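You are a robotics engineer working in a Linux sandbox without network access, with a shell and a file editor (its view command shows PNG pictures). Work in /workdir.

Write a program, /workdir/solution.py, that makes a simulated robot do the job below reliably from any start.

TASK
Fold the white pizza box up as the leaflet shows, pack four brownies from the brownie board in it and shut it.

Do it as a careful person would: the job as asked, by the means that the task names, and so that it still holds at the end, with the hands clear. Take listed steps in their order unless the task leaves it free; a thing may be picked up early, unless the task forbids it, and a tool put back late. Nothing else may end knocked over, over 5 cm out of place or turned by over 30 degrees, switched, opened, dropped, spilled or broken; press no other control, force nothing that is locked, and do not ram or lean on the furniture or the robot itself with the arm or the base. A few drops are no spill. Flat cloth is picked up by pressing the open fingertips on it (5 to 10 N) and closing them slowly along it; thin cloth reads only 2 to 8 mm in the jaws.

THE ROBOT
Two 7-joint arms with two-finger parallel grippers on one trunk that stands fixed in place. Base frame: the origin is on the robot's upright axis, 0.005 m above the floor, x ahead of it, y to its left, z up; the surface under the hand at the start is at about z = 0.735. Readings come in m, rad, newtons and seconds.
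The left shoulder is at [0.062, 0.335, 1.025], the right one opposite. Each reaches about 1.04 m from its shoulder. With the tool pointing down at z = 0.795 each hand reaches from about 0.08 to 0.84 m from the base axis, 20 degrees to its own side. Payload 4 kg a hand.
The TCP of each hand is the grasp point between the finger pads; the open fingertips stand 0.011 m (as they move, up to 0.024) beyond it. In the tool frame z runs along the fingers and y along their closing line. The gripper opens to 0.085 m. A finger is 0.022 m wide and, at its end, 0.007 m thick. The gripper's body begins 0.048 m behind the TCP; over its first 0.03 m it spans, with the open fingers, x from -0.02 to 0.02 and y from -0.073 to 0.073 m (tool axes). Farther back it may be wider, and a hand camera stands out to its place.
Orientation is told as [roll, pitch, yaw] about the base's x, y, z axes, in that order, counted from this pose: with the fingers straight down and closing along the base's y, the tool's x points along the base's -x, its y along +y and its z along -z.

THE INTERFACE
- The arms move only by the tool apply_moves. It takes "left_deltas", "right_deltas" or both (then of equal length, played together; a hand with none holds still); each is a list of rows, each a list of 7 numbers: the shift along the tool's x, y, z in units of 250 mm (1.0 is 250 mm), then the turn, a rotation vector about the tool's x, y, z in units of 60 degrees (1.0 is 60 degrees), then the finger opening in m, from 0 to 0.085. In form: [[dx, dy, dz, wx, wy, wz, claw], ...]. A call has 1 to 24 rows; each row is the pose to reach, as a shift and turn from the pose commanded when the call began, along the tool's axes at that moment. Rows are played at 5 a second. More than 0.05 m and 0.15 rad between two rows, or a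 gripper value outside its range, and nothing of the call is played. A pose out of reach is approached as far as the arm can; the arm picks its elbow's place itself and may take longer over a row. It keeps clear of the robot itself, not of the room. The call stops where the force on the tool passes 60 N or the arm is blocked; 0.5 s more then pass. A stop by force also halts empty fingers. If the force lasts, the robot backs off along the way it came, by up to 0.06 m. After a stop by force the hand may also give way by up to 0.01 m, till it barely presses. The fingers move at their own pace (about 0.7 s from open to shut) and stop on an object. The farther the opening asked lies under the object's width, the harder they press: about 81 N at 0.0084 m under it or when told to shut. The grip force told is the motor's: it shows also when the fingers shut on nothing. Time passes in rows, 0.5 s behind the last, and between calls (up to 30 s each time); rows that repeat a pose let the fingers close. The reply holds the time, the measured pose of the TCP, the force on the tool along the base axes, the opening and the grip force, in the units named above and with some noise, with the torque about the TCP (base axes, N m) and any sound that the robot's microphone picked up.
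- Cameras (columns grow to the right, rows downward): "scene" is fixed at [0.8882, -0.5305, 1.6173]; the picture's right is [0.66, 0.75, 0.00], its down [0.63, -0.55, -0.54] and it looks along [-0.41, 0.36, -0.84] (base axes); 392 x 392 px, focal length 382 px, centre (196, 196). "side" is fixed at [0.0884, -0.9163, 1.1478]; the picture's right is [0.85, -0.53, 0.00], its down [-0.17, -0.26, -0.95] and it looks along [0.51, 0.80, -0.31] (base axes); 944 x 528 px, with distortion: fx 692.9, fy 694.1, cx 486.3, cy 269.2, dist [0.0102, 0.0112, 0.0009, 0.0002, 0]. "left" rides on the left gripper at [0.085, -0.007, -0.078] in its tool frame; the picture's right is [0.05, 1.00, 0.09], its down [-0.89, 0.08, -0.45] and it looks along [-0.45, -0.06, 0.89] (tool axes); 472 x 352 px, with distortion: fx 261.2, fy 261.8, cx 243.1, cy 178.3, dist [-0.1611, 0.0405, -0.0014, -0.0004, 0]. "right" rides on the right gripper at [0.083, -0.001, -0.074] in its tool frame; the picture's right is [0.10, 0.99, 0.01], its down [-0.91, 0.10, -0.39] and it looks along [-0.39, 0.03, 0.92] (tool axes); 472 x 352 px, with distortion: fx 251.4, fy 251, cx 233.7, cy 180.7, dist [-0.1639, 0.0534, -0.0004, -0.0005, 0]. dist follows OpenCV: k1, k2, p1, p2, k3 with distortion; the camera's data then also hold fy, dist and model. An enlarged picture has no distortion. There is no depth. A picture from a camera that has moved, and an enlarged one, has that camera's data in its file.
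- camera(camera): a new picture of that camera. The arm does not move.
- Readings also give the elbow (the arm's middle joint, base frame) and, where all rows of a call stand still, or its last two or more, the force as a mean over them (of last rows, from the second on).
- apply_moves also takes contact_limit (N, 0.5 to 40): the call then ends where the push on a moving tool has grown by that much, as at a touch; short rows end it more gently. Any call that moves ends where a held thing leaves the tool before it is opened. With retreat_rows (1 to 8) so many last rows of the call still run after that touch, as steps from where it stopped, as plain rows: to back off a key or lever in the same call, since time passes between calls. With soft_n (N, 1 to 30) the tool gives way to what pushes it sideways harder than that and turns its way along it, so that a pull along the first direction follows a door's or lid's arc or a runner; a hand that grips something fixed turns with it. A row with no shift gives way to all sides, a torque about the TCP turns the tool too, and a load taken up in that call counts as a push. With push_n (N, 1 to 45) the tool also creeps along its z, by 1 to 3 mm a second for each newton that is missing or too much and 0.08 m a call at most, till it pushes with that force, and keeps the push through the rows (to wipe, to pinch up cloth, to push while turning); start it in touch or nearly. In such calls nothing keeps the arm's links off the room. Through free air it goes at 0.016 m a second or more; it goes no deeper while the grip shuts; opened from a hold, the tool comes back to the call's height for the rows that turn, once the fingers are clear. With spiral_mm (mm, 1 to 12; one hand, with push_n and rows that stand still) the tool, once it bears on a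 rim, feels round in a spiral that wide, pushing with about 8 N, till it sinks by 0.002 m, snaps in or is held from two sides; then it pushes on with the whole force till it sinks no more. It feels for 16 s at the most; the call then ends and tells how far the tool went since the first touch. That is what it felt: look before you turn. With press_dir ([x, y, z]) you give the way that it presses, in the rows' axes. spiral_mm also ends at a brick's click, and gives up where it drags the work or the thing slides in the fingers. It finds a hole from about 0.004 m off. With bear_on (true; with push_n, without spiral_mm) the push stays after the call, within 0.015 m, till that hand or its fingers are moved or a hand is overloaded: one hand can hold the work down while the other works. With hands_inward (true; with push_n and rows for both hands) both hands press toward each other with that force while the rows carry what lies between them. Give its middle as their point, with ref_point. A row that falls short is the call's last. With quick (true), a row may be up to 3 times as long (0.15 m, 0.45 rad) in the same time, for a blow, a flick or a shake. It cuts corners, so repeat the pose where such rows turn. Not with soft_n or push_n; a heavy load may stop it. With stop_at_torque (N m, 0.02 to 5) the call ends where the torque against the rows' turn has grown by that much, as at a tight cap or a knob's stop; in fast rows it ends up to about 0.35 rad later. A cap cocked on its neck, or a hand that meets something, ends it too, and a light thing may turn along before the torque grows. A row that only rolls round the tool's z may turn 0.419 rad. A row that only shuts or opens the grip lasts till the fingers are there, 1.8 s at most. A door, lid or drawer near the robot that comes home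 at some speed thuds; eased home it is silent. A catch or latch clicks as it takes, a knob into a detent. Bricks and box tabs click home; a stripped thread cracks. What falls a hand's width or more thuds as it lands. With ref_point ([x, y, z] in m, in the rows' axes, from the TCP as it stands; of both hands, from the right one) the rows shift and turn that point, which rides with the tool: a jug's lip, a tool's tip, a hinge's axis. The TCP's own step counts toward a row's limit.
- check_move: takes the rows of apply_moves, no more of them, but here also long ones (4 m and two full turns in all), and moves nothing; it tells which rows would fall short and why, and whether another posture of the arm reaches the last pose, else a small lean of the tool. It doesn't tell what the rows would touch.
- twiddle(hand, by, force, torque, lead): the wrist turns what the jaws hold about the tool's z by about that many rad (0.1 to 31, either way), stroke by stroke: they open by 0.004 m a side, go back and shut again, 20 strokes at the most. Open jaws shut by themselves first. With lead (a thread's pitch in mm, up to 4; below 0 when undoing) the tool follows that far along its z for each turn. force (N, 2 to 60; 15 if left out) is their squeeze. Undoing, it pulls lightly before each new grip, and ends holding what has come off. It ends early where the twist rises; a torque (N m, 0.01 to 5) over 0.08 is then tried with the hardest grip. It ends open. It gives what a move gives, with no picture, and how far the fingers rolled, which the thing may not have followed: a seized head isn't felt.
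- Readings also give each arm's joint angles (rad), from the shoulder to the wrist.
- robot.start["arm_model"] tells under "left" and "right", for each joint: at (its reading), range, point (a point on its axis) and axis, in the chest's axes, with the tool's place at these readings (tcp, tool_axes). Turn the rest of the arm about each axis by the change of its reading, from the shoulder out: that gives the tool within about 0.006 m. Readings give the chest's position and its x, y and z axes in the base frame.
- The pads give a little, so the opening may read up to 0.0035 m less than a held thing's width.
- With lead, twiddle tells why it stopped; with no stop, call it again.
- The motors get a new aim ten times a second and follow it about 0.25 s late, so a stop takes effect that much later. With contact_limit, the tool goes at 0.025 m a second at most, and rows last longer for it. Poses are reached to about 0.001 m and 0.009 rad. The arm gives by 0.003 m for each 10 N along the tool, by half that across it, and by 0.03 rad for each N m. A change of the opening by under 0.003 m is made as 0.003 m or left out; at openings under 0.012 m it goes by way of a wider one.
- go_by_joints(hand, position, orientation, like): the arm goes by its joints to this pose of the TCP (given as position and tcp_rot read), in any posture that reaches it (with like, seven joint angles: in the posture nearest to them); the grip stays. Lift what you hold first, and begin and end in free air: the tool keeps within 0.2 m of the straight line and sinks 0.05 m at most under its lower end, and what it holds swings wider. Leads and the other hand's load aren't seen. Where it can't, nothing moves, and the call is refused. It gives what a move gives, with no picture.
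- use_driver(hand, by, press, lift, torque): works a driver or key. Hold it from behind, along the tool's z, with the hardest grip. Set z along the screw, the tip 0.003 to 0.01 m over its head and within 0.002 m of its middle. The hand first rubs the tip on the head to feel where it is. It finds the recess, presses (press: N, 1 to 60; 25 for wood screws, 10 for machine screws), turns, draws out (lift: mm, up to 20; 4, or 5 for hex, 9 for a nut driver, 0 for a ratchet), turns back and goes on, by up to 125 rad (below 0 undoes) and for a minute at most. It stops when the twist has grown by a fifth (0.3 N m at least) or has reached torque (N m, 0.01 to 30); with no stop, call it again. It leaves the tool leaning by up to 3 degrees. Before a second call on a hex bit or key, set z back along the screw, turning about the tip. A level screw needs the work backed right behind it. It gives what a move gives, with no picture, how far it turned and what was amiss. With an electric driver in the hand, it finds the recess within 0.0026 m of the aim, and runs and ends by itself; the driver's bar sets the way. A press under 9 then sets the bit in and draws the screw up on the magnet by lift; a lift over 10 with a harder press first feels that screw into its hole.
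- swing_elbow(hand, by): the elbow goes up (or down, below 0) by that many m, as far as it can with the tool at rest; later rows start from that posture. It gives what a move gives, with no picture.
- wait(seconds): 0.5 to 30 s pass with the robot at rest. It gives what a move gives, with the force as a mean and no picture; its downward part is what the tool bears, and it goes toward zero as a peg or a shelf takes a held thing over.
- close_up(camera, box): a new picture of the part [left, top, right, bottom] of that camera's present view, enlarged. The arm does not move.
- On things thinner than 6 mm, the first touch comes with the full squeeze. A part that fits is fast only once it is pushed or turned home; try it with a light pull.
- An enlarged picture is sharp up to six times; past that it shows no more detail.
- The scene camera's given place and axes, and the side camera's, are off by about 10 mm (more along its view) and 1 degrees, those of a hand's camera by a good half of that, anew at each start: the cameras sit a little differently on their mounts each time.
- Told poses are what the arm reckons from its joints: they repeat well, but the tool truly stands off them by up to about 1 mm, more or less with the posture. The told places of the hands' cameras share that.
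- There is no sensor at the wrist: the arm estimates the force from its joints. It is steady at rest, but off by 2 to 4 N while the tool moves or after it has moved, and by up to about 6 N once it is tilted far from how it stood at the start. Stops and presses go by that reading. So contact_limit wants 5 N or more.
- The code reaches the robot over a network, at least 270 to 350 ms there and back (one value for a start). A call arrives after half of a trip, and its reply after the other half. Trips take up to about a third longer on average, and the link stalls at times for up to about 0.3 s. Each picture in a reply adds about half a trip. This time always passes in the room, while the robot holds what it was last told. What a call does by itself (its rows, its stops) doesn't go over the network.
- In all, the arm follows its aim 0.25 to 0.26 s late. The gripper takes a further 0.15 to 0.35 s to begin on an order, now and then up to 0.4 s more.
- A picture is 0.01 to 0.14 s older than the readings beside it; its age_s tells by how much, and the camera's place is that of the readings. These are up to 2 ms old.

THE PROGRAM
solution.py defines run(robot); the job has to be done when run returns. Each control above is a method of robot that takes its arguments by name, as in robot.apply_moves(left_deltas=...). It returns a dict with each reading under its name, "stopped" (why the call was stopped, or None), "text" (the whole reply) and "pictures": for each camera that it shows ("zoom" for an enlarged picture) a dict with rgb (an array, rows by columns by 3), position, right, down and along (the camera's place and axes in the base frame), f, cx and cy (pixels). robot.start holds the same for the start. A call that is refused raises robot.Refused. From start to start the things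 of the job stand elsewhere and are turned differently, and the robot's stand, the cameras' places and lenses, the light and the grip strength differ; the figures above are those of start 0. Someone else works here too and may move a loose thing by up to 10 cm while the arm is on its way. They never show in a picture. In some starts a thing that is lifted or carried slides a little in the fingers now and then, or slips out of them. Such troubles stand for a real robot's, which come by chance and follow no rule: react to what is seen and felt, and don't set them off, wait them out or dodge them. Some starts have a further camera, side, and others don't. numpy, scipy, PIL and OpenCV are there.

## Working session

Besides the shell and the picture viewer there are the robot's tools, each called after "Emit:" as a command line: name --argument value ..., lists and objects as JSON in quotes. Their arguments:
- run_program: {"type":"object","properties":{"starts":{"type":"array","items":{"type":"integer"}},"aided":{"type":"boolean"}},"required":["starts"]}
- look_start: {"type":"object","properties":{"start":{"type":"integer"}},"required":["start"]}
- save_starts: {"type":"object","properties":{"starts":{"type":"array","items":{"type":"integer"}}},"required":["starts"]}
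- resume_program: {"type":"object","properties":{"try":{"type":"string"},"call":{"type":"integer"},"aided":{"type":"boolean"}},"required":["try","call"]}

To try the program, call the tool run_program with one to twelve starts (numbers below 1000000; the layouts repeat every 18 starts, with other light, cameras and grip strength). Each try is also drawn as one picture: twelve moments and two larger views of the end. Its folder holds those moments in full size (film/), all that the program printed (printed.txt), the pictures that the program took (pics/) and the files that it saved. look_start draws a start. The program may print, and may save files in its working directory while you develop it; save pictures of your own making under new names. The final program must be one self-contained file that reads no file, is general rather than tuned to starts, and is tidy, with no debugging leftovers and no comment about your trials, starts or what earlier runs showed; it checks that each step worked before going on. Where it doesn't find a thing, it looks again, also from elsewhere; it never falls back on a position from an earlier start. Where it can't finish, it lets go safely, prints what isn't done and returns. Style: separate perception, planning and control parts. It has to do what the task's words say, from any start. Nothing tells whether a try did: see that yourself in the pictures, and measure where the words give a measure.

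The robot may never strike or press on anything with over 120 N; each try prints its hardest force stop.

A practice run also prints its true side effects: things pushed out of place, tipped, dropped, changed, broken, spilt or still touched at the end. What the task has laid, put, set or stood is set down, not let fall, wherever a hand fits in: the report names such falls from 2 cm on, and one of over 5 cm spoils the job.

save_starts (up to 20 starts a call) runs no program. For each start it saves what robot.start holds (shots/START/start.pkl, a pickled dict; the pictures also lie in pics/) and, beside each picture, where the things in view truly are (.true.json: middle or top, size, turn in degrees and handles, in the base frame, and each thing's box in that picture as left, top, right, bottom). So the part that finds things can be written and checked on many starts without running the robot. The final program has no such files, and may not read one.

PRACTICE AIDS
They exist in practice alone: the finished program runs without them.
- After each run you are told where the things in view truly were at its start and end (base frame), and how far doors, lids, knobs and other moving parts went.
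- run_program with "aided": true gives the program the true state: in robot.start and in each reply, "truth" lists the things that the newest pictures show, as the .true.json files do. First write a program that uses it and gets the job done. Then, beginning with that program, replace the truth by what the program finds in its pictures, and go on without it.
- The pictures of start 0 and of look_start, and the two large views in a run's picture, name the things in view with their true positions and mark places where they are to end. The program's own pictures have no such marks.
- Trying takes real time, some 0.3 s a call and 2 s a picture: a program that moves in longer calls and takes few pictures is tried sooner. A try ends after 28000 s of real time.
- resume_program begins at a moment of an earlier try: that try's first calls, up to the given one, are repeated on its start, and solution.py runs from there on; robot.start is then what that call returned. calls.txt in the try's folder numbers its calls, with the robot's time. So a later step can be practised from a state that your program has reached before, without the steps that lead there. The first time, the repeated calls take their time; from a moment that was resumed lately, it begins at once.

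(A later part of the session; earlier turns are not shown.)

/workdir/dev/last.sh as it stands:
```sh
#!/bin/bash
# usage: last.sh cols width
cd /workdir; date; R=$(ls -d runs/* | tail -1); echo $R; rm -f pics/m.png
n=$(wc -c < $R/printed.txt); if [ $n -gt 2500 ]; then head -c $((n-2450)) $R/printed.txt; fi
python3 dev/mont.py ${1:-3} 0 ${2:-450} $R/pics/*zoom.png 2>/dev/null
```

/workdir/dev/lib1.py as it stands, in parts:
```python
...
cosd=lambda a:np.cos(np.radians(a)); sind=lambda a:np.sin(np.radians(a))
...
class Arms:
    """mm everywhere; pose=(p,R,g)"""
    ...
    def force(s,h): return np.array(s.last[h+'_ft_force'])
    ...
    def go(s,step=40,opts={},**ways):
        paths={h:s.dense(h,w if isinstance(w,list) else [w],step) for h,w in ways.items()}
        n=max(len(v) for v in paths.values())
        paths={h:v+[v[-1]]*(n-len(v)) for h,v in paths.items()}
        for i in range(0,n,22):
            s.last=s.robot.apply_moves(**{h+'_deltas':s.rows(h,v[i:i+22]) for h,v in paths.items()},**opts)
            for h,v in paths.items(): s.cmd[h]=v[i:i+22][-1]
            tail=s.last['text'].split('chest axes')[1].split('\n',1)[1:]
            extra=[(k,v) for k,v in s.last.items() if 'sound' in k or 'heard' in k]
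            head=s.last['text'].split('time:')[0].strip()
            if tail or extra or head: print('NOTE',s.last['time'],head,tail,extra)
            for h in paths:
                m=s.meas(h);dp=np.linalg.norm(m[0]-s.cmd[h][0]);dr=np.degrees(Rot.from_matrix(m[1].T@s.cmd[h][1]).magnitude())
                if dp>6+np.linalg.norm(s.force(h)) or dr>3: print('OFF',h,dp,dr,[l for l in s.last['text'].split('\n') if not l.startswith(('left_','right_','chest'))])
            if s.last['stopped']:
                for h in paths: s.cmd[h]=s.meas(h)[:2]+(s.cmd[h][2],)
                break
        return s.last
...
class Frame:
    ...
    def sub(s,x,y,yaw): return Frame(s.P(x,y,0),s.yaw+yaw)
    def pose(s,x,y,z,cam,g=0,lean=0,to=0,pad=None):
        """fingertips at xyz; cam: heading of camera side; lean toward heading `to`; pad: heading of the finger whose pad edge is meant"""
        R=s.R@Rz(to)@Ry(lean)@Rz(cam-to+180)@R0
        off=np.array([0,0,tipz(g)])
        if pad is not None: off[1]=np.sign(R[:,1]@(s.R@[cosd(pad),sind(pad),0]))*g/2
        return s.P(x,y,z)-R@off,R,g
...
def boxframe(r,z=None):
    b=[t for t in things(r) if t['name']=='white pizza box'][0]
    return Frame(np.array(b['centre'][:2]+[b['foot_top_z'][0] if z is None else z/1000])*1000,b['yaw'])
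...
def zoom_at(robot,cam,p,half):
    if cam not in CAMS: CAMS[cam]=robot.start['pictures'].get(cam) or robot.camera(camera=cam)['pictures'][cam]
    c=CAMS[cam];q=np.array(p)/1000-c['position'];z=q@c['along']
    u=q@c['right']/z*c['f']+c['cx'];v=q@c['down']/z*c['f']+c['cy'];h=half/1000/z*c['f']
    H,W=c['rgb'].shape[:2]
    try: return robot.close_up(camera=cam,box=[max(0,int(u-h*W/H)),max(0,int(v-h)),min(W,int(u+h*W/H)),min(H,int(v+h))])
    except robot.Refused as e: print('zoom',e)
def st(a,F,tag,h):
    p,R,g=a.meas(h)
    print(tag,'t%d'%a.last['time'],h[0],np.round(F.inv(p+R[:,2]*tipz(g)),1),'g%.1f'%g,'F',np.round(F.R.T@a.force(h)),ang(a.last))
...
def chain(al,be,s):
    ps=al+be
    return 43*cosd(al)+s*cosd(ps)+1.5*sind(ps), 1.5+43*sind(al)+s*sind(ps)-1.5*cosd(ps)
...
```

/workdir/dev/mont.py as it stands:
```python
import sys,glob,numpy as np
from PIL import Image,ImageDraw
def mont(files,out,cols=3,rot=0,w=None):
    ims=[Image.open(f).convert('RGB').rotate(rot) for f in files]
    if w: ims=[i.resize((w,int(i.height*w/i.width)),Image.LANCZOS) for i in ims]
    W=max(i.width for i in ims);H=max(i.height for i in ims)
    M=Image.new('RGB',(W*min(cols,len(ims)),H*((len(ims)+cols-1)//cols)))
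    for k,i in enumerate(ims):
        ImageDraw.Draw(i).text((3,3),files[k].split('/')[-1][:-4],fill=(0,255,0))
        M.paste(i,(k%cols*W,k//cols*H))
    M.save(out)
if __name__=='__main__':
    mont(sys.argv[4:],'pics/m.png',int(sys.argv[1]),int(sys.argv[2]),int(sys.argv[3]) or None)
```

Emit:
resume_program --try "020_start2" --call 52 --aided true

```text
start 2: the program ran to its end; ended at 180 s after 20 calls; force stops 0; side effects: treat box is still touched; treat box inner is still touched; picture: runs/025_start2/film.png
truly, at the start (base frame, m): white pizza box middle [0.477, 0.198, 0.736], turned -92.0 degrees; brownie middle [0.445, -0.04, 0.761], turned -142.0 degrees; white pizza box inside top [0.479, 0.198, 0.737], turned -92.0 degrees; brownie middle [0.418, -0.147, 0.761], turned 60.0 degrees; brownie middle [0.503, -0.207, 0.761], turned -26.0 degrees; brownie middle [0.539, -0.077, 0.761], turned -102.0 degrees; brownie board middle [0.472, -0.126, 0.741], turned 67.0 degrees; white pizza box back wall middle [0.575, 0.194, 0.736], turned to -0.0 degrees (shut 90.0, open 0.0); white pizza box right side middle [0.473, 0.09, 0.736], turned to 0.0 degrees (shut 90.0, open 0.0); white pizza box right back ear middle [0.57, 0.086, 0.736], turned to 0.0 degrees (shut 90.0, open 0.0); box leaflet middle [0.759, -0.16, 0.867], turned -87.0 degrees; white pizza box front wall middle [0.379, 0.202, 0.736], turned to -0.0 degrees (shut 90.0, open 0.0); white pizza box left side middle [0.481, 0.306, 0.736], turned to 0.0 degrees (shut 90.0, open 0.0); white pizza box left back ear middle [0.579, 0.302, 0.736], turned to 0.0 degrees (shut 90.0, open 0.0); white pizza box lid middle [0.668, 0.191, 0.736], turned to 0.0 degrees (shut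 90.0, open 0.0); white pizza box right front ear middle [0.372, 0.094, 0.736], turned to -0.0 degrees (shut 90.0, open 0.0)
truly, at the end (base frame, m): white pizza box middle [0.478, 0.198, 0.736], turned -92.0 degrees; brownie middle [0.445, -0.04, 0.761], turned -142.0 degrees; white pizza box inside top [0.479, 0.198, 0.737], turned -92.0 degrees; brownie middle [0.418, -0.147, 0.761], turned 60.0 degrees; brownie middle [0.503, -0.207, 0.761], turned -26.0 degrees; brownie middle [0.539, -0.077, 0.761], turned -102.0 degrees; white pizza box inner wall middle [0.434, 0.2, 0.784], turned to 5.5 degrees (shut 90.0, open 0.0); white pizza box left back ear middle [0.552, 0.263, 0.762], turned to 92.5 degrees (shut 90.0, open 0.0); white pizza box wall top middle [0.41, 0.201, 0.78], turned to 66.6 degrees (shut 90.0, open 0.0); white pizza box left side middle [0.481, 0.289, 0.757], turned to 77.6 degrees (shut 90.0, open 0.0); white pizza box front wall middle [0.404, 0.201, 0.758], turned to 97.5 degrees (shut 90.0, open 0.0); white pizza box back wall middle [0.576, 0.195, 0.736], turned to 0.0 degrees (shut 90.0, open 0.0); white pizza box left front ear middle [0.425, 0.272, 0.761], turned to 133.4 degrees (shut 90.0, open 0.0); white pizza box right front ear middle [0.422, 0.127, 0.761], turned to 136.7 degrees (shut 90.0, open 0.0); white pizza box right side middle [0.475, 0.107, 0.757], turned to 76.9 degrees (shut 90.0, open 0.0); white pizza box right back ear middle [0.548, 0.129, 0.762], turned to 92.6 degrees (shut 90.0, open 0.0)
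truly, parts that move: white pizza box back wall turns from 90 (shut) to 0 (open) degrees: -0 at the start, -0 to -0 on the way, 0 at the end; white pizza box right side turns from 90 (shut) to 0 (open) degrees: 0 at the start, 0 to 82 on the way, 76.9 at the end; white pizza box right back ear turns from 90 (shut) to 0 (open) degrees: 0 at the start, 0 to 92.6 on the way, 92.6 at the end; white pizza box front wall turns from 90 (shut) to 0 (open) degrees: -0 at the start, -0 to 97.5 on the way, 97.5 at the end; white pizza box left side turns from 90 (shut) to 0 (open) degrees: 0 at the start, 0 to 83.1 on the way, 77.6 at the end; white pizza box left back ear turns from 90 (shut) to 0 (open) degrees: 0 at the start, 0 to 92.6 on the way, 92.5 at the end; white pizza box lid turns from 90 (shut) to 0 (open) degrees: 0 at the start, 0 to 0 on the way, -0 at the end; white pizza box right front ear turns from 90 (shut) to 0 (open) degrees: -0 at the start, -0 to 145.2 on the way, 136.7 at the end
OFF left 15.315652251026782 0.5697636465310704 ['time: 148.4', "left joints allow a turn about the tool's z of: [3.84, -2.443]"]
hold t152 l [-36.1  26.4   6.8] g0.0 F [ -5. -13.  58.]  box 476 198 y-92 t0 LBE=92 LFE=92 LS=83 RBE=92 RFE=92 RS=82
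hold t153 l [-36.   26.5   6.7] g0.0 F [-1. -2. 45.]  box 476 198 y-92 t0
bite t159 r [65.1 -1.1  3.6] g50.8 F [13.  2.  4.]  box 476 198 y-92 t0
rebite t163 r [64.7 -0.4  3.4] g50.8 F [12.  4.  3.]  box 477 198 y-92 t0
lift t166 r [47.2 -0.3 49.1] g50.8 F [7. 1. 1.]  box 477 198 y-92 t0 FW=16 IW=13 WT=21
lift t168 r [13.4 -0.5 73.6] g50.4 F [ 4.  0. -1.]  box 477 198 y-92 t0 FW=40 IW=11 WT=32
up t169 r [-5.3 -0.8 76.1] g50.4 F [ 3. -2.  0.]  box 477 198 y-92 t0 FW=56
up t171 r [-24.    0.   72.7] g50.4 F [3. 1. 3.]  box 477 198 y-92 t0 FW=76 IW=7 WT=26
up t172 r [-37.   -0.5  64.6] g50.4 F [3. 2. 4.]  box 477 198 y-92 t0 FW=91 IW=5 LFE=103 RFE=101
up t174 r [-45.7  -0.6  59.3] g50.4 F [5. 3. 7.]  box 477 198 y-92 t0 FW=95 IW=9 LFE=127 LS=79 RFE=133 WT=44
up t176 r [-50.7  -0.4  53.2] g50.8 F [ 6.  3. 10.]  box 477 198 y-92 t0 FW=96 LFE=131 LS=77 RFE=145 RS=79 WT=63
up t177 r [-51.4  -0.5  52.3] g51.2 F [11.  8. 20.]  box 478 198 y-92 t0 IW=7 RFE=138 RS=77
up t178 r [-51.9  -0.9  52. ] g51.6 F [13. 12. 30.]  box 478 198 y-92 t0 IW=5 LFE=132 WT=66
```

```bash
cd /workdir && dev/last.sh 3 470
```

```text
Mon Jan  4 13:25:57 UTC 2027
runs/025_start2
```

View /workdir/pics/m.png

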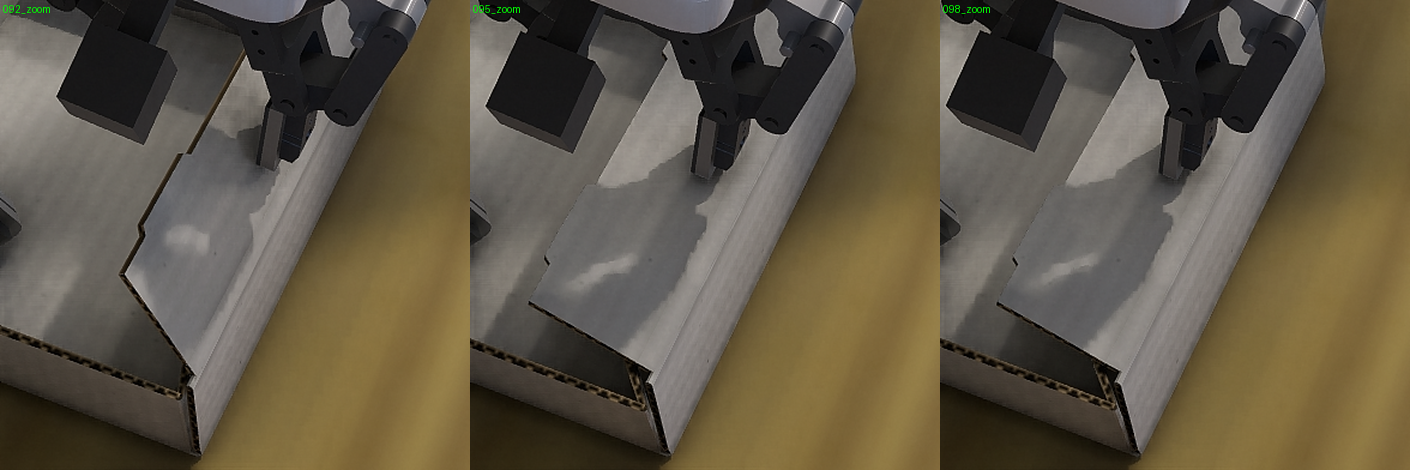

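```bash
cd /workdir && cat >> dev/lib1.py <<'E'
def front1(a,B,h,cam,pic=lambda:None):
    F=B.sub(0,-76.5,-90); c=cam+90; L=90.5; bite=10
    po=lambda u,z,ln=7:F.pose(u,0,z+0.7,c,50,ln,0,0)
    a.go(**{h:[po(L+8,90),po(L+8,8)]})
    a.go(5,**{h:[po(L+8,-3),po(L-bite,-3),po(L-bite,-3)]}); st(a,F,'bite',h)
    a.go(4,**{h:[po(L-bite-1,15),po(L-bite,5),po(L+3,4),po(L+3,-1),po(L-bite,-1)]}); st(a,F,'rebite',h)
    def e(al,be,b,ln=7): u,z=chain(al,be,47.5); return po(u-b,z-3,ln)
    a.go(8,**{h:[e(3,4,10),e(6,11,10),e(9,22,9),e(12,36,7,3)]}); st(a,F,'lift',h)
    a.go(8,**{h:[e(15,52,5,0),e(20,70,3,0)]}); st(a,F,'lift',h)
    for al,be in [(30,80),(43,88),(56,95)]:
        u,z=chain(al,be,44)
        a.go(8,**{h:[po(u-2*sind(al+be),z+2*cosd(al+be),0)]}); st(a,F,'up',h)
    pic()
    a.go(15,**{h:[po(5,68,0),po(40,68,0),po(70,68,0)]}); st(a,F,'rest',h)
def front2(a,B,h,cam,pic=lambda:None):
    F=B.sub(0,-76.5,-90); c=cam+90
    pc=lambda u,z,ln=0:F.pose(u,0,z,c,0,ln,0)
    a.go(**{h:[F.pose(70,0,100,c,50,0,0,0)]+[pc(85,100)]*4+[pc(85,58)]})
    P=[]
    for al,be in [(32,55),(45,75),(58,93),(66,106),(73,113)]:
        u,z=chain(al,be,38); P.append((u+5,z))
    for i,p in enumerate(P+[(-27,32),(-32,22),(-25,17,-6),(-18,15,-8),(-13,15,-8),(-8,15,-8),(-4,15,-8)]):
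        a.go(7,**{h:[pc(*p)]}); st(a,F,'roll',h)
        if i in (4,6,11): pic()
        if np.linalg.norm(a.force(h))>30: break
    a.go(10,**{h:[pc(-22,18,0),pc(-22,55),pc(20,100)]}); st(a,F,'clear',h)
    pic()
E
cat dev/lib1.py > solution.py; cat >> solution.py <<'E'
def run(robot):
    a=Arms(robot); B=boxframe(robot.start)
    pic=lambda:zoom_at(robot,'scene',B.P(-30,-70,40),80)
    front1(a,B,'right',180,pic)
    front2(a,B,'right',180,pic)
E
grep " 15[2-4]\." runs/025_start2/calls.txt
```

```text
55 152.6 s apply_moves
56 153.9 s apply_moves
```

Emit:
resume_program --try "025_start2" --call 56 --aided true

```text
start 2: the program ran to its end; ended at 193 s after 23 calls; force stops 0; side effects: treat box is still touched; picture: runs/026_start2/film.png
truly, at the start (base frame, m): white pizza box middle [0.477, 0.198, 0.736], turned -92.0 degrees; brownie middle [0.445, -0.04, 0.761], turned -142.0 degrees; white pizza box inside top [0.479, 0.198, 0.737], turned -92.0 degrees; brownie middle [0.418, -0.147, 0.761], turned 60.0 degrees; brownie middle [0.503, -0.207, 0.761], turned -26.0 degrees; brownie middle [0.539, -0.077, 0.761], turned -102.0 degrees; brownie board middle [0.472, -0.126, 0.741], turned 67.0 degrees; white pizza box back wall middle [0.575, 0.194, 0.736], turned to -0.0 degrees (shut 90.0, open 0.0); white pizza box right side middle [0.473, 0.09, 0.736], turned to 0.0 degrees (shut 90.0, open 0.0); white pizza box right back ear middle [0.57, 0.086, 0.736], turned to 0.0 degrees (shut 90.0, open 0.0); box leaflet middle [0.759, -0.16, 0.867], turned -87.0 degrees; white pizza box front wall middle [0.379, 0.202, 0.736], turned to -0.0 degrees (shut 90.0, open 0.0); white pizza box left side middle [0.481, 0.306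, 0.736], turned to 0.0 degrees (shut 90.0, open 0.0); white pizza box left back ear middle [0.579, 0.302, 0.736], turned to 0.0 degrees (shut 90.0, open 0.0); white pizza box lid middle [0.668, 0.191, 0.736], turned to 0.0 degrees (shut 90.0, open 0.0); white pizza box right front ear middle [0.372, 0.094, 0.736], turned to -0.0 degrees (shut 90.0, open 0.0)
truly, at the end (base frame, m): white pizza box middle [0.478, 0.198, 0.736], turned -92.0 degrees; brownie middle [0.445, -0.04, 0.761], turned -142.0 degrees; white pizza box inside top [0.479, 0.198, 0.737], turned -92.0 degrees; brownie middle [0.418, -0.147, 0.761], turned 60.0 degrees; brownie middle [0.503, -0.207, 0.761], turned -26.0 degrees; brownie middle [0.539, -0.077, 0.761], turned -102.0 degrees; white pizza box left back ear middle [0.552, 0.261, 0.76], turned to 92.5 degrees (shut 90.0, open 0.0); white pizza box left side middle [0.48, 0.287, 0.758], turned to 83.1 degrees (shut 90.0, open 0.0); white pizza box inner wall middle [0.372, 0.202, 0.792], turned to 1.4 degrees (shut 90.0, open 0.0); white pizza box back wall middle [0.576, 0.195, 0.736], turned to 0.0 degrees (shut 90.0, open 0.0); white pizza box wall top middle [0.369, 0.202, 0.768], turned to 54.4 degrees (shut 90.0, open 0.0); white pizza box left front ear middle [0.408, 0.263, 0.761], turned to 92.9 degrees (shut 90.0, open 0.0); white pizza box front wall middle [0.385, 0.201, 0.75], turned to 40.8 degrees (shut 90.0, open 0.0); white pizza box right back ear middle [0.548, 0.131, 0.761], turned to 92.6 degrees (shut 90.0, open 0.0); white pizza box right front ear middle [0.404, 0.138, 0.761], turned to 92.7 degrees (shut 90.0, open 0.0); white pizza box right side middle [0.475, 0.109, 0.757], turned to 82.0 degrees (shut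 90.0, open 0.0)
truly, parts that move: white pizza box back wall turns from 90 (shut) to 0 (open) degrees: -0 at the start, -0 to -0 on the way, 0 at the end; white pizza box right side turns from 90 (shut) to 0 (open) degrees: 0 at the start, 0 to 92.4 on the way, 82 at the end; white pizza box right back ear turns from 90 (shut) to 0 (open) degrees: 0 at the start, 0 to 92.6 on the way, 92.6 at the end; white pizza box front wall turns from 90 (shut) to 0 (open) degrees: -0 at the start, -0 to 77.4 on the way, 40.8 at the end; white pizza box left side turns from 90 (shut) to 0 (open) degrees: 0 at the start, 0 to 92.3 on the way, 83.1 at the end; white pizza box left back ear turns from 90 (shut) to 0 (open) degrees: 0 at the start, 0 to 92.6 on the way, 92.5 at the end; white pizza box lid turns from 90 (shut) to 0 (open) degrees: 0 at the start, 0 to 0 on the way, -0 at the end; white pizza box right front ear turns from 90 (shut) to 0 (open) degrees: -0 at the start, -0 to 121.9 on the way, 92.7 at the end
bite t159 r [64.2 -1.   3.6] g50.8 F [12.  2.  4.]  box 476 198 y-92 t0 LBE=92 LFE=92 LS=83 RBE=92 RFE=92 RS=82
rebite t163 r [63.9 -0.5  3.6] g50.8 F [12.  3.  2.]  box 477 198 y-92 t0
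lift t165 r [48.7 -0.5 45.1] g50.8 F [7. 0. 1.]  box 477 198 y-92 t0 FW=15 IW=14 WT=18
lift t167 r [15.8 -0.5 62.3] g50.4 F [ 6. -0. -2.]  box 477 198 y-92 t0 FW=20 WT=56
up t169 r [-2.8 -0.4 65.8] g50.4 F [ 4. -1. -1.]  box 477 198 y-92 t0 FW=28 IW=12 WT=69
up t170 r [-22.9  -0.4  65.4] g50.4 F [3. 0. 1.]  box 477 198 y-92 t0 FW=40 WT=79
up t172 r [-40.   -0.3  60.8] g50.4 F [ 3.  1. -0.]  box 477 198 y-92 t0 FW=52 IW=10 WT=87
rest t175 r [44.1 -0.4 69.9] g50.4 F [-0. -1. -1.]  box 477 198 y-92 t0 FW=24 IW=1 WT=46
roll t179 r [45.3 -0.5 63.4] g0.0 F [ 3. -1.  0.]  box 477 198 y-92 t0 FW=27 WT=59
roll t181 r [16.8 -0.2 66.6] g0.0 F [ 3.  1. -0.]  box 477 198 y-92 t0 FW=41 IW=5 WT=73
roll t183 r [-4.8 -0.5 58.4] g0.0 F [ 3. -0.  1.]  box 477 198 y-92 t0 FW=51 IW=7 WT=89
roll t184 r [-16.4  -0.4  51.6] g0.0 F [4. 1. 5.]  box 477 198 y-92 t0 FW=61 LFE=98 RFE=101 WT=95
roll t185 r [-23.5  -0.5  46.8] g0.0 F [1. 2. 8.]  box 477 198 y-92 t0 FW=69 LFE=109 LS=88 RFE=112 RS=88 WT=98
roll t187 r [-26.5  -0.7  44.9] g0.0 F [ 9.  8. 18.]  box 477 198 y-92 t0 FW=73 IW=11 LFE=113 LS=90 RFE=116 RS=90 WT=95
roll t188 r [-30.5  -1.8  43.2] g0.0 F [12. 11. 29.]  box 477 198 y-92 t0 FW=77 IW=13 LFE=118 LS=92 RFE=121 RS=92 WT=93
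clear t192 r [ 19.8  -0.3 101.1] g0.0 F [-1.  0. -2.]  box 478 198 y-92 t0 FW=40 IW=1 LFE=92 LS=83 RFE=92 RS=82 WT=54
```

```bash
cd /workdir && dev/last.sh 3 470
```

```text
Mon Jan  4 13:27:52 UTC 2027
runs/026_start2
```

View /workdir/pics/m.png

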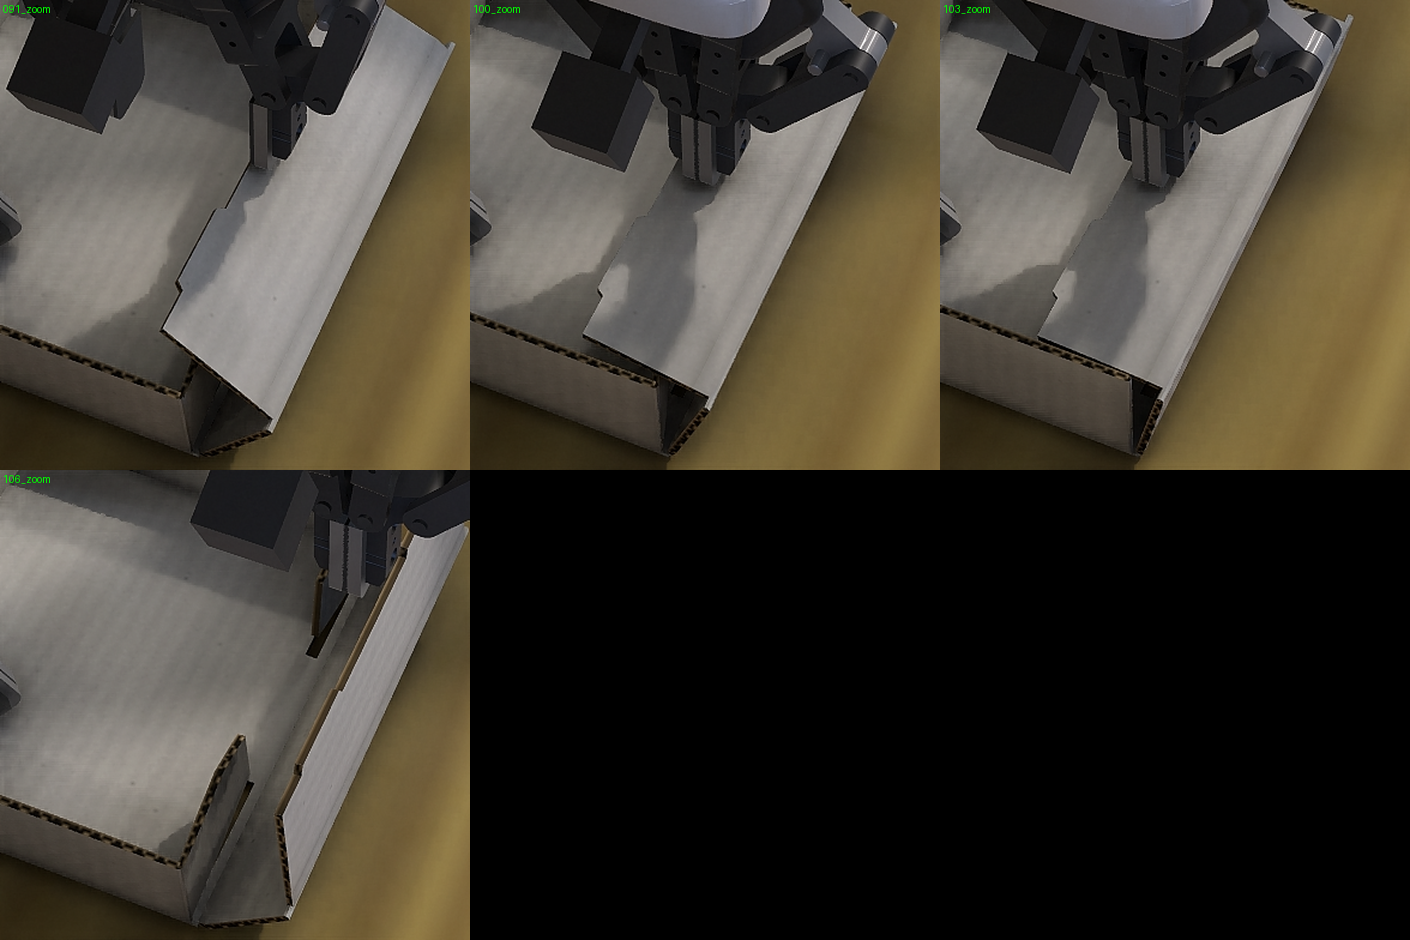

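```bash
cd /workdir && cat >> dev/lib1.py <<'E'
def front1(a,B,h,cam,pic=lambda:None):
    F=B.sub(0,-76.5,-90); c=cam+90; L=90.5; bite=10
    po=lambda u,z,ln=7:F.pose(u,0,z+0.7,c,50,ln,0,0)
    a.go(**{h:[po(L+8,90),po(L+8,8)]})
    a.go(5,**{h:[po(L+8,-3),po(L-bite,-3),po(L-bite,-3)]}); st(a,F,'bite',h)
    a.go(4,**{h:[po(L-bite-1,15),po(L-bite,5),po(L+3,4),po(L+3,-1),po(L-bite,-1)]}); st(a,F,'rebite',h)
    def e(al,be,b,ln=7): u,z=chain(al,be,47.5); return po(u-b,z-3,ln)
    a.go(8,**{h:[e(3,4,10),e(6,11,10),e(9,22,9),e(12,36,7,3)]}); st(a,F,'lift',h)
    a.go(8,**{h:[e(15,52,5,0),e(20,70,3,0)]}); st(a,F,'lift',h)
    for al,be in [(30,80),(48,74),(65,71),(82,69)]:
        u,z=chain(al,be,44)
        a.go(8,**{h:[po(u-2*sind(al+be),z+2*cosd(al+be),0)]}); st(a,F,'up',h)
    pic()
    a.go(15,**{h:[po(5,76,0),po(40,72,0),po(70,72,0)]}); st(a,F,'rest',h)
def front2(a,B,h,cam,pic=lambda:None):
    F=B.sub(0,-76.5,-90); c=cam+90
    pc=lambda u,z,ln=0:F.pose(u,0,z,c,0,ln,0)
    a.go(**{h:[F.pose(70,0,100,c,50,0,0,0)]+[pc(85,100)]*4+[pc(85,62)]})
    P=[]
    for al,be in [(36,38),(52,48),(68,58),(81,70),(83,86),(85,102)]:
        u,z=chain(al,be,40); P.append((u+5,z))
    P+=[(-46,42)]+[(-14-30*cosd(t)-1.5*sind(t),44.5-30*sind(t),-t/12) for t in (20,40,60,80)]
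    for i,p in enumerate(P+[(-14,15,-8),(-9,15,-8),(-4,15,-8)]):
        a.go(7,**{h:[pc(*p)]}); st(a,F,'roll',h)
        if i in (5,8,13): pic()
        if np.linalg.norm(a.force(h))>40: break
    a.go(10,**{h:[pc(-26,18,0),pc(-26,55),pc(20,100)]}); st(a,F,'clear',h)
    pic()
E
cat dev/lib1.py > solution.py; cat >> solution.py <<'E'
def run(robot):
    a=Arms(robot); B=boxframe(robot.start)
    pic=lambda:zoom_at(robot,'scene',B.P(-30,-70,40),80)
    front1(a,B,'right',180,pic)
    front2(a,B,'right',180,pic)
E
```

```text
(no output)
```

Emit:
resume_program --try "025_start2" --call 56 --aided true

```text
start 2: the program ran to its end; ended at 205 s after 32 calls; force stops 0; side effects: treat box is still touched; picture: runs/027_start2/film.png
truly, at the start (base frame, m): white pizza box middle [0.477, 0.198, 0.736], turned -92.0 degrees; brownie middle [0.445, -0.04, 0.761], turned -142.0 degrees; white pizza box inside top [0.479, 0.198, 0.737], turned -92.0 degrees; brownie middle [0.418, -0.147, 0.761], turned 60.0 degrees; brownie middle [0.503, -0.207, 0.761], turned -26.0 degrees; brownie middle [0.539, -0.077, 0.761], turned -102.0 degrees; brownie board middle [0.472, -0.126, 0.741], turned 67.0 degrees; white pizza box back wall middle [0.575, 0.194, 0.736], turned to -0.0 degrees (shut 90.0, open 0.0); white pizza box right side middle [0.473, 0.09, 0.736], turned to 0.0 degrees (shut 90.0, open 0.0); white pizza box right back ear middle [0.57, 0.086, 0.736], turned to 0.0 degrees (shut 90.0, open 0.0); box leaflet middle [0.759, -0.16, 0.867], turned -87.0 degrees; white pizza box front wall middle [0.379, 0.202, 0.736], turned to -0.0 degrees (shut 90.0, open 0.0); white pizza box left side middle [0.481, 0.306, 0.736], turned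 to 0.0 degrees (shut 90.0, open 0.0); white pizza box left back ear middle [0.579, 0.302, 0.736], turned to 0.0 degrees (shut 90.0, open 0.0); white pizza box lid middle [0.668, 0.191, 0.736], turned to 0.0 degrees (shut 90.0, open 0.0); white pizza box right front ear middle [0.372, 0.094, 0.736], turned to -0.0 degrees (shut 90.0, open 0.0)
truly, at the end (base frame, m): white pizza box middle [0.475, 0.198, 0.736], turned -92.0 degrees; brownie middle [0.445, -0.04, 0.761], turned -142.0 degrees; white pizza box inside top [0.477, 0.198, 0.737], turned -92.0 degrees; brownie middle [0.418, -0.147, 0.761], turned 60.0 degrees; brownie middle [0.503, -0.207, 0.761], turned -26.0 degrees; brownie middle [0.539, -0.077, 0.761], turned -102.0 degrees; white pizza box left back ear middle [0.55, 0.26, 0.76], turned to 92.5 degrees (shut 90.0, open 0.0); white pizza box left side middle [0.479, 0.287, 0.758], turned to 83.1 degrees (shut 90.0, open 0.0); white pizza box inner wall middle [0.389, 0.202, 0.79], turned to 31.8 degrees (shut 90.0, open 0.0); white pizza box back wall middle [0.573, 0.194, 0.736], turned to 0.0 degrees (shut 90.0, open 0.0); white pizza box wall top middle [0.372, 0.202, 0.773], turned to 56.4 degrees (shut 90.0, open 0.0); white pizza box front wall middle [0.385, 0.202, 0.753], turned to 51.0 degrees (shut 90.0, open 0.0); white pizza box left front ear middle [0.403, 0.263, 0.761], turned to 87.3 degrees (shut 90.0, open 0.0); white pizza box right back ear middle [0.544, 0.13, 0.761], turned to 92.6 degrees (shut 90.0, open 0.0); white pizza box right front ear middle [0.398, 0.138, 0.761], turned to 86.9 degrees (shut 90.0, open 0.0); white pizza box right side middle [0.471, 0.108, 0.757], turned to 82.0 degrees (shut 90.0, open 0.0)
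truly, parts that move: white pizza box back wall turns from 90 (shut) to 0 (open) degrees: -0 at the start, -0 to -0 on the way, 0 at the end; white pizza box right side turns from 90 (shut) to 0 (open) degrees: 0 at the start, 0 to 91.8 on the way, 82 at the end; white pizza box right back ear turns from 90 (shut) to 0 (open) degrees: 0 at the start, 0 to 92.6 on the way, 92.6 at the end; white pizza box front wall turns from 90 (shut) to 0 (open) degrees: -0 at the start, -0 to 91.1 on the way, 51 at the end; white pizza box left side turns from 90 (shut) to 0 (open) degrees: 0 at the start, 0 to 91.6 on the way, 83.1 at the end; white pizza box left back ear turns from 90 (shut) to 0 (open) degrees: 0 at the start, 0 to 92.6 on the way, 92.5 at the end; white pizza box lid turns from 90 (shut) to 0 (open) degrees: 0 at the start, 0 to 0 on the way, -0 at the end; white pizza box right front ear turns from 90 (shut) to 0 (open) degrees: -0 at the start, -0 to 103.5 on the way, 86.9 at the end
bite t159 r [64.2 -1.   3.6] g50.8 F [12.  2.  4.]  box 476 198 y-92 t0 LBE=92 LFE=92 LS=83 RBE=92 RFE=92 RS=82
rebite t163 r [63.9 -0.5  3.6] g50.8 F [12.  3.  2.]  box 477 198 y-92 t0
lift t165 r [48.7 -0.5 45.1] g50.8 F [7. 0. 1.]  box 477 198 y-92 t0 FW=15 IW=14 WT=18
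lift t167 r [15.8 -0.5 62.3] g50.4 F [ 6. -0. -2.]  box 477 198 y-92 t0 FW=20 WT=56
up t169 r [-2.8 -0.4 65.8] g50.4 F [ 4. -1. -1.]  box 477 198 y-92 t0 FW=28 IW=12 WT=69
up t170 r [-20.2  -0.1  72.1] g50.4 F [ 3. -0. -0.]  box 477 198 y-92 t0 FW=44 IW=9
up t172 r [-39.1  -0.2  72.7] g50.4 F [ 3.  1. -0.]  box 477 198 y-92 t0 FW=59
up t173 r [-58.7  -0.4  67.5] g50.4 F [ 3. -2.  2.]  box 477 198 y-92 t0 FW=76 WT=67
rest t176 r [44.3 -0.1 73.8] g50.4 F [-2. -0. -0.]  box 477 198 y-92 t0 FW=37 IW=1 WT=37
roll t181 r [52.   0.1 66.5] g0.0 F [ 3. -0.  1.]  box 477 198 y-92 t0 WT=41
roll t183 r [25.9 -0.3 75.8] g0.0 F [ 2. -1. -1.]  box 477 198 y-92 t0 FW=54 WT=45
roll t184 r [-1.8 -0.1 75.5] g0.0 F [ 3. -1.  0.]  box 477 198 y-92 t0 FW=70 IW=3 WT=51
roll t186 r [-23.4  -0.3  66.4] g0.0 F [ 3. -0.  2.]  box 477 198 y-92 t0 FW=82 IW=5 WT=59
roll t187 r [-30.   -0.6  57. ] g0.0 F [ 2. -0.  4.]  box 477 198 y-92 t0 FW=84 IW=9 LFE=94 RFE=96 WT=69
roll t188 r [-33.5  -0.5  46.1] g0.0 F [1. 2. 7.]  box 477 198 y-92 t0 FW=86 IW=12 LFE=96 LS=87 RFE=98 RS=87 WT=83
roll t190 r [-45.8  -0.8  45.1] g0.0 F [ 2. -1.  2.]  box 477 198 y-92 t0 FW=91 IW=8 LFE=102 RFE=103
roll t192 r [-45.4  -0.7  38.7] g0.0 F [-2. -0.  5.]  box 477 198 y-92 t0 IW=13 LS=90 RS=90 WT=87
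roll t193 r [-43.3  -0.8  33. ] g0.0 F [-4.  2.  9.]  box 477 198 y-92 t0 IW=18 LFE=98 RFE=99 WT=92
roll t194 r [-34.6  -0.4  22. ] g0.0 F [-4. -0.  4.]  box 477 198 y-92 t0 FW=87 IW=38 LFE=89 RFE=89 WT=97
roll t196 r [-29.    0.3  17.8] g0.0 F [-10.  -3.   2.]  box 477 198 y-92 t0 IW=54
roll t197 r [-27.    0.6  17.5] g0.0 F [-13.  -2.   0.]  box 477 198 y-92 t0 IW=59
roll t198 r [-26.4   1.   18.4] g0.0 F [-19.  -5.  -2.]  box 477 198 y-92 t0
roll t199 r [-24.8   0.8  18.6] g0.0 F [-22.  -4.  -3.]  box 475 198 y-92 t0
clear t204 r [ 19.3  -0.6 100.3] g0.0 F [-1.  0. -2.]  box 475 198 y-92 t0 FW=51 IW=31 LFE=87 LS=83 RFE=86 RS=82 WT=56
```

```bash
cd /workdir && dev/last.sh 3 470
```

```text
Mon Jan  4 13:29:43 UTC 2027
runs/027_start2
```

View /workdir/pics/m.png

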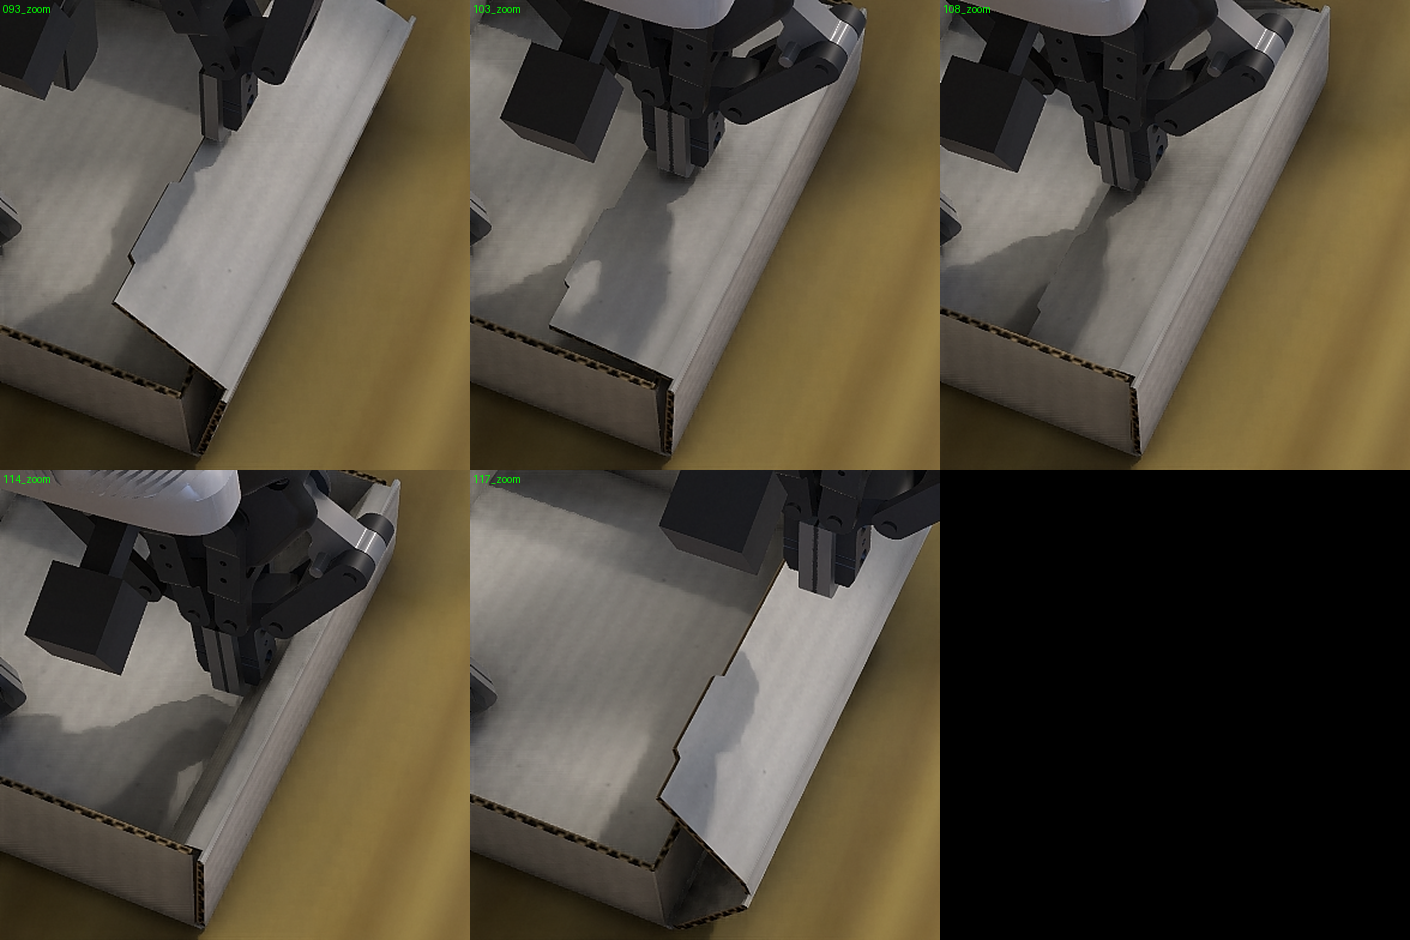

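```bash
cd /workdir && python3 - <<'E'
import pickle,pprint
d=pickle.load(open('shots/2/start.pkl','rb'))
pprint.pprint(d['arm_model'],width=200)
E
cat >> dev/lib1.py <<'E'
def front2(a,B,h,cam,pic=lambda:None):
    F=B.sub(0,-76.5,-90); c=cam+90
    pc=lambda u,z,ln=0:F.pose(u,0,z,0,0,ln,0)
    a.go(**{h:[F.pose(70,0,100,c,50,0,0,0)]+[pc(85,100)]*4+[pc(85,62)]})
    P=[]
    for al,be in [(36,38),(52,48),(68,58),(81,70),(83,86),(85,102)]:
        u,z=chain(al,be,40); P.append((u+9,z))
    P+=[(-50,42)]+[(-18-30*cosd(t)-1.5*sind(t),44.5-30*sind(t),-t/25) for t in (20,40,60,80)]
    for i,p in enumerate(P+[(-18,15,-3),(-13,15,-3),(-8,15,-3)]):
        a.go(7,**{h:[pc(*p)]}); st(a,F,'roll',h)
        if i in (5,8,13): pic()
        if np.linalg.norm(a.force(h))>40: break
    a.go(10,**{h:[pc(-30,18,0),pc(-30,55),pc(20,100)]}); st(a,F,'clear',h)
    pic()
E
python3 - <<'E'
s=open('/workdir/dev/lib1.py').read()
s=s.replace("""            if tail or extra or head: print('NOTE',s.last['time'],head,tail,extra)
""","""            notes=[l for l in s.last['text'].split('\\n') if not l.startswith(('left_','right_','chest','time','left joints','right joints','hardest','stops so'))]
            if notes or extra: print('NOTE',s.last['time'],notes,extra)
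""")
open('/workdir/dev/lib1.py','w').write(s)
E
cat dev/lib1.py > solution.py; cat >> solution.py <<'E'
def run(robot):
    a=Arms(robot); B=boxframe(robot.start)
    pic=lambda:zoom_at(robot,'scene',B.P(-30,-70,40),80)
    front1(a,B,'right',180,pic)
    front2(a,B,'right',180,pic)
E
```

```text
{'left': {'at': [-0.13195, 0.58905, -0.84038, 1.36136, 0.43476, 1.37986, 2.4377],
          'axis': [[0.0, 0.0, -1.0], [-0.1315, 0.9913, 0.0], [0.5508, 0.0731, 0.8314], [0.5262, 0.7428, -0.4139], [0.7483, -0.6357, -0.1897], [0.6474, 0.7621, -0.0004], [-0.0002, -0.0004, -1.0]],
          'point': [[0.06, 0.33, -0.1284], [0.0593, 0.3353, 0.0], [0.1743, 0.357, 0.1749], [0.2869, 0.3677, 0.3525], [0.4395, 0.2304, 0.3156], [0.5186, 0.1629, 0.2955], [0.5185, 0.1628, 0.128]],
          'range': [[-3.05433, 3.05433], [-2.19911, 2.19911], [-3.05433, 3.05433], [0.03491, 2.53073], [-3.05433, 3.05433], [-2.04204, 2.04204], [-3.05433, 3.05433]],
          'slides': [False, False, False, False, False, False, False],
          'tcp': [0.5184, 0.1627, -0.014],
          'tool_axes': [[-1.0, 0.0003, 0.0002], [0.0003, 1.0, -0.0004], [-0.0002, -0.0004, -1.0]]},
 'right': {'at': [-0.17244, 0.56531, -0.82222, 1.42576, 0.41661, 1.32907, 2.47104],
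           'axis': [[0.0, 0.0, 1.0], [0.1715, 0.9852, 0.0], [-0.5277, 0.0919, -0.8445], [-0.4929, 0.7766, 0.3925], [-0.7609, -0.6035, 0.2386], [-0.6215, 0.7834, -0.0005], [-0.001, -0.0001, 1.0]],
           'point': [[0.06, -0.33, -0.1284],
                     [0.0591, -0.3353, 0.0],
                     [0.169, -0.3609, 0.1777],
                     [0.2769, -0.3753, 0.3578],
                     [0.4323, -0.2445, 0.3106],
                     [0.5128, -0.1805, 0.2853],
                     [0.5129, -0.1803, 0.1179]],
           'range': [[-3.05433, 3.05433], [-2.19911, 2.19911], [-3.05433, 3.05433], [0.03491, 2.53073], [-3.05433, 3.05433], [-2.04204, 2.04204], [-3.05433, 3.05433]],
           'slides': [False, False, False, False, False, False, False],
           'tcp': [0.513, -0.1803, -0.0242],
           'tool_axes': [[-1.0, 0.0, -0.001], [0.0, 1.0, 0.0001], [0.001, 0.0001, -1.0]]}}
```

Emit:
resume_program --try "025_start2" --call 56 --aided true

```text
start 2: the program ran to its end; ended at 206 s after 32 calls; force stops 0; side effects: treat box is still touched; picture: runs/028_start2/film.png
truly, at the start (base frame, m): white pizza box middle [0.477, 0.198, 0.736], turned -92.0 degrees; brownie middle [0.445, -0.04, 0.761], turned -142.0 degrees; white pizza box inside top [0.479, 0.198, 0.737], turned -92.0 degrees; brownie middle [0.418, -0.147, 0.761], turned 60.0 degrees; brownie middle [0.503, -0.207, 0.761], turned -26.0 degrees; brownie middle [0.539, -0.077, 0.761], turned -102.0 degrees; brownie board middle [0.472, -0.126, 0.741], turned 67.0 degrees; white pizza box back wall middle [0.575, 0.194, 0.736], turned to -0.0 degrees (shut 90.0, open 0.0); white pizza box right side middle [0.473, 0.09, 0.736], turned to 0.0 degrees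 (shut 90.0, open 0.0); white pizza box right back ear middle [0.57, 0.086, 0.736], turned to 0.0 degrees (shut 90.0, open 0.0); box leaflet middle [0.759, -0.16, 0.867], turned -87.0 degrees; white pizza box front wall middle [0.379, 0.202, 0.736], turned to -0.0 degrees (shut 90.0, open 0.0); white pizza box left side middle [0.481, 0.306, 0.736], turned to 0.0 degrees (shut 90.0, open 0.0); white pizza box left back ear middle [0.579, 0.302, 0.736], turned to 0.0 degrees (shut 90.0, open 0.0); white pizza box lid middle [0.668, 0.191, 0.736], turned to 0.0 degrees (shut 90.0, open 0.0); white pizza box right front ear middle [0.372, 0.094, 0.736], turned to -0.0 degrees (shut 90.0, open 0.0)
truly, at the end (base frame, m): white pizza box middle [0.476, 0.198, 0.736], turned -92.0 degrees; brownie middle [0.445, -0.04, 0.761], turned -142.0 degrees; white pizza box inside top [0.477, 0.198, 0.737], turned -92.0 degrees; brownie middle [0.418, -0.147, 0.761], turned 60.0 degrees; brownie middle [0.503, -0.207, 0.761], turned -26.0 degrees; brownie middle [0.539, -0.077, 0.761], turned -102.0 degrees; white pizza box left back ear middle [0.55, 0.26, 0.76], turned to 92.5 degrees (shut 90.0, open 0.0); white pizza box left side middle [0.479, 0.287, 0.758], turned to 83.1 degrees (shut 90.0, open 0.0); white pizza box inner wall middle [0.39, 0.201, 0.79], turned to 32.7 degrees (shut 90.0, open 0.0); white pizza box back wall middle [0.574, 0.194, 0.736], turned to 0.0 degrees (shut 90.0, open 0.0); white pizza box wall top middle [0.373, 0.202, 0.773], turned to 56.3 degrees (shut 90.0, open 0.0); white pizza box front wall middle [0.385, 0.202, 0.753], turned to 51.0 degrees (shut 90.0, open 0.0); white pizza box left front ear middle [0.404, 0.263, 0.761], turned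 to 87.4 degrees (shut 90.0, open 0.0); white pizza box right back ear middle [0.545, 0.13, 0.761], turned to 92.6 degrees (shut 90.0, open 0.0); white pizza box right front ear middle [0.399, 0.138, 0.761], turned to 86.9 degrees (shut 90.0, open 0.0); white pizza box right side middle [0.472, 0.109, 0.757], turned to 82.0 degrees (shut 90.0, open 0.0)
truly, parts that move: white pizza box back wall turns from 90 (shut) to 0 (open) degrees: -0 at the start, -0 to -0 on the way, 0 at the end; white pizza box right side turns from 90 (shut) to 0 (open) degrees: 0 at the start, 0 to 91.8 on the way, 82 at the end; white pizza box right back ear turns from 90 (shut) to 0 (open) degrees: 0 at the start, 0 to 92.6 on the way, 92.6 at the end; white pizza box front wall turns from 90 (shut) to 0 (open) degrees: -0 at the start, -0 to 91.2 on the way, 51 at the end; white pizza box left side turns from 90 (shut) to 0 (open) degrees: 0 at the start, 0 to 91.8 on the way, 83.1 at the end; white pizza box left back ear turns from 90 (shut) to 0 (open) degrees: 0 at the start, 0 to 92.6 on the way, 92.5 at the end; white pizza box lid turns from 90 (shut) to 0 (open) degrees: 0 at the start, 0 to 0 on the way, -0 at the end; white pizza box right front ear turns from 90 (shut) to 0 (open) degrees: -0 at the start, -0 to 103.9 on the way, 86.9 at the end
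bite t159 r [64.2 -1.   3.6] g50.8 F [12.  2.  4.]  box 476 198 y-92 t0 LBE=92 LFE=92 LS=83 RBE=92 RFE=92 RS=82
rebite t163 r [63.9 -0.5  3.6] g50.8 F [12.  3.  2.]  box 477 198 y-92 t0
lift t165 r [48.7 -0.5 45.1] g50.8 F [7. 0. 1.]  box 477 198 y-92 t0 FW=15 IW=14 WT=18
lift t167 r [15.8 -0.5 62.3] g50.4 F [ 6. -0. -2.]  box 477 198 y-92 t0 FW=20 WT=56
up t169 r [-2.8 -0.4 65.8] g50.4 F [ 4. -1. -1.]  box 477 198 y-92 t0 FW=28 IW=12 WT=69
up t170 r [-20.2  -0.1  72.1] g50.4 F [ 3. -0. -0.]  box 477 198 y-92 t0 FW=44 IW=9
up t172 r [-39.1  -0.2  72.7] g50.4 F [ 3.  1. -0.]  box 477 198 y-92 t0 FW=59
up t173 r [-58.7  -0.4  67.5] g50.4 F [ 3. -2.  2.]  box 477 198 y-92 t0 FW=76 WT=67
rest t176 r [44.3 -0.1 73.8] g50.4 F [-2. -0. -0.]  box 477 198 y-92 t0 FW=37 IW=1 WT=37
roll t183 r [55.9 -0.1 65.5] g0.0 F [ 1. -0. -1.]  box 477 198 y-92 t0
roll t184 r [29.3 -0.1 75.6] g0.0 F [ 2. -0. -1.]  box 477 198 y-92 t0 FW=54 WT=42
roll t186 r [ 2.  -0.3 75.6] g0.0 F [ 2. -1.  0.]  box 477 198 y-92 t0 FW=70 IW=3 WT=51
roll t188 r [-19.   -0.2  66. ] g0.0 F [2. 0. 2.]  box 477 198 y-92 t0 FW=83 IW=5 WT=60
roll t189 r [-26.8  -0.6  56.9] g0.0 F [1. 1. 4.]  box 477 198 y-92 t0 FW=87 IW=10 LFE=95 RFE=98 WT=67
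roll t190 r [-30.   -0.5  47. ] g0.0 F [-1.  2.  8.]  box 477 198 y-92 t0 FW=89 LFE=97 LS=87 RFE=100 RS=87 WT=80
roll t192 r [-48.9  -1.5  45.9] g0.0 F [4. 0. 4.]  box 477 198 y-92 t0 FW=91 LFE=102 RFE=103
roll t194 r [-48.7  -1.6  42.4] g0.0 F [1. 2. 9.]  box 477 198 y-92 t0 IW=18 RS=88
roll t195 r [-45.1  -1.6  31.4] g0.0 F [-3. -0.  8.]  box 477 198 y-92 t0 FW=89 IW=21 LFE=94 LS=91 RFE=94 RS=91 WT=96
roll t197 r [-39.   -1.3  22.2] g0.0 F [-4. -1.  4.]  box 477 198 y-92 t0 IW=41 LFE=92 RFE=92
roll t198 r [-31.1  -0.9  17.7] g0.0 F [-9. -2.  1.]  box 477 198 y-92 t0 IW=59 LFE=90 RFE=90
roll t199 r [-30.5  -0.3  18.6] g0.0 F [-14.  -2.  -1.]  box 477 198 y-92 t0
roll t200 r [-30.    0.1  18.7] g0.0 F [-18.  -4.  -1.]  box 477 198 y-92 t0
roll t201 r [-28.7   0.2  19.1] g0.0 F [-22.  -5.  -2.]  box 476 198 y-92 t0 IW=60
clear t205 r [ 19.3  -0.2 101. ] g0.0 F [-2.  1. -2.]  box 476 198 y-92 t0 FW=51 IW=32 LFE=87 LS=83 RFE=86 RS=82 WT=56
```

```bash
cd /workdir && dev/last.sh 3 470
```

```text
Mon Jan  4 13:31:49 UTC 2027
runs/028_start2
```

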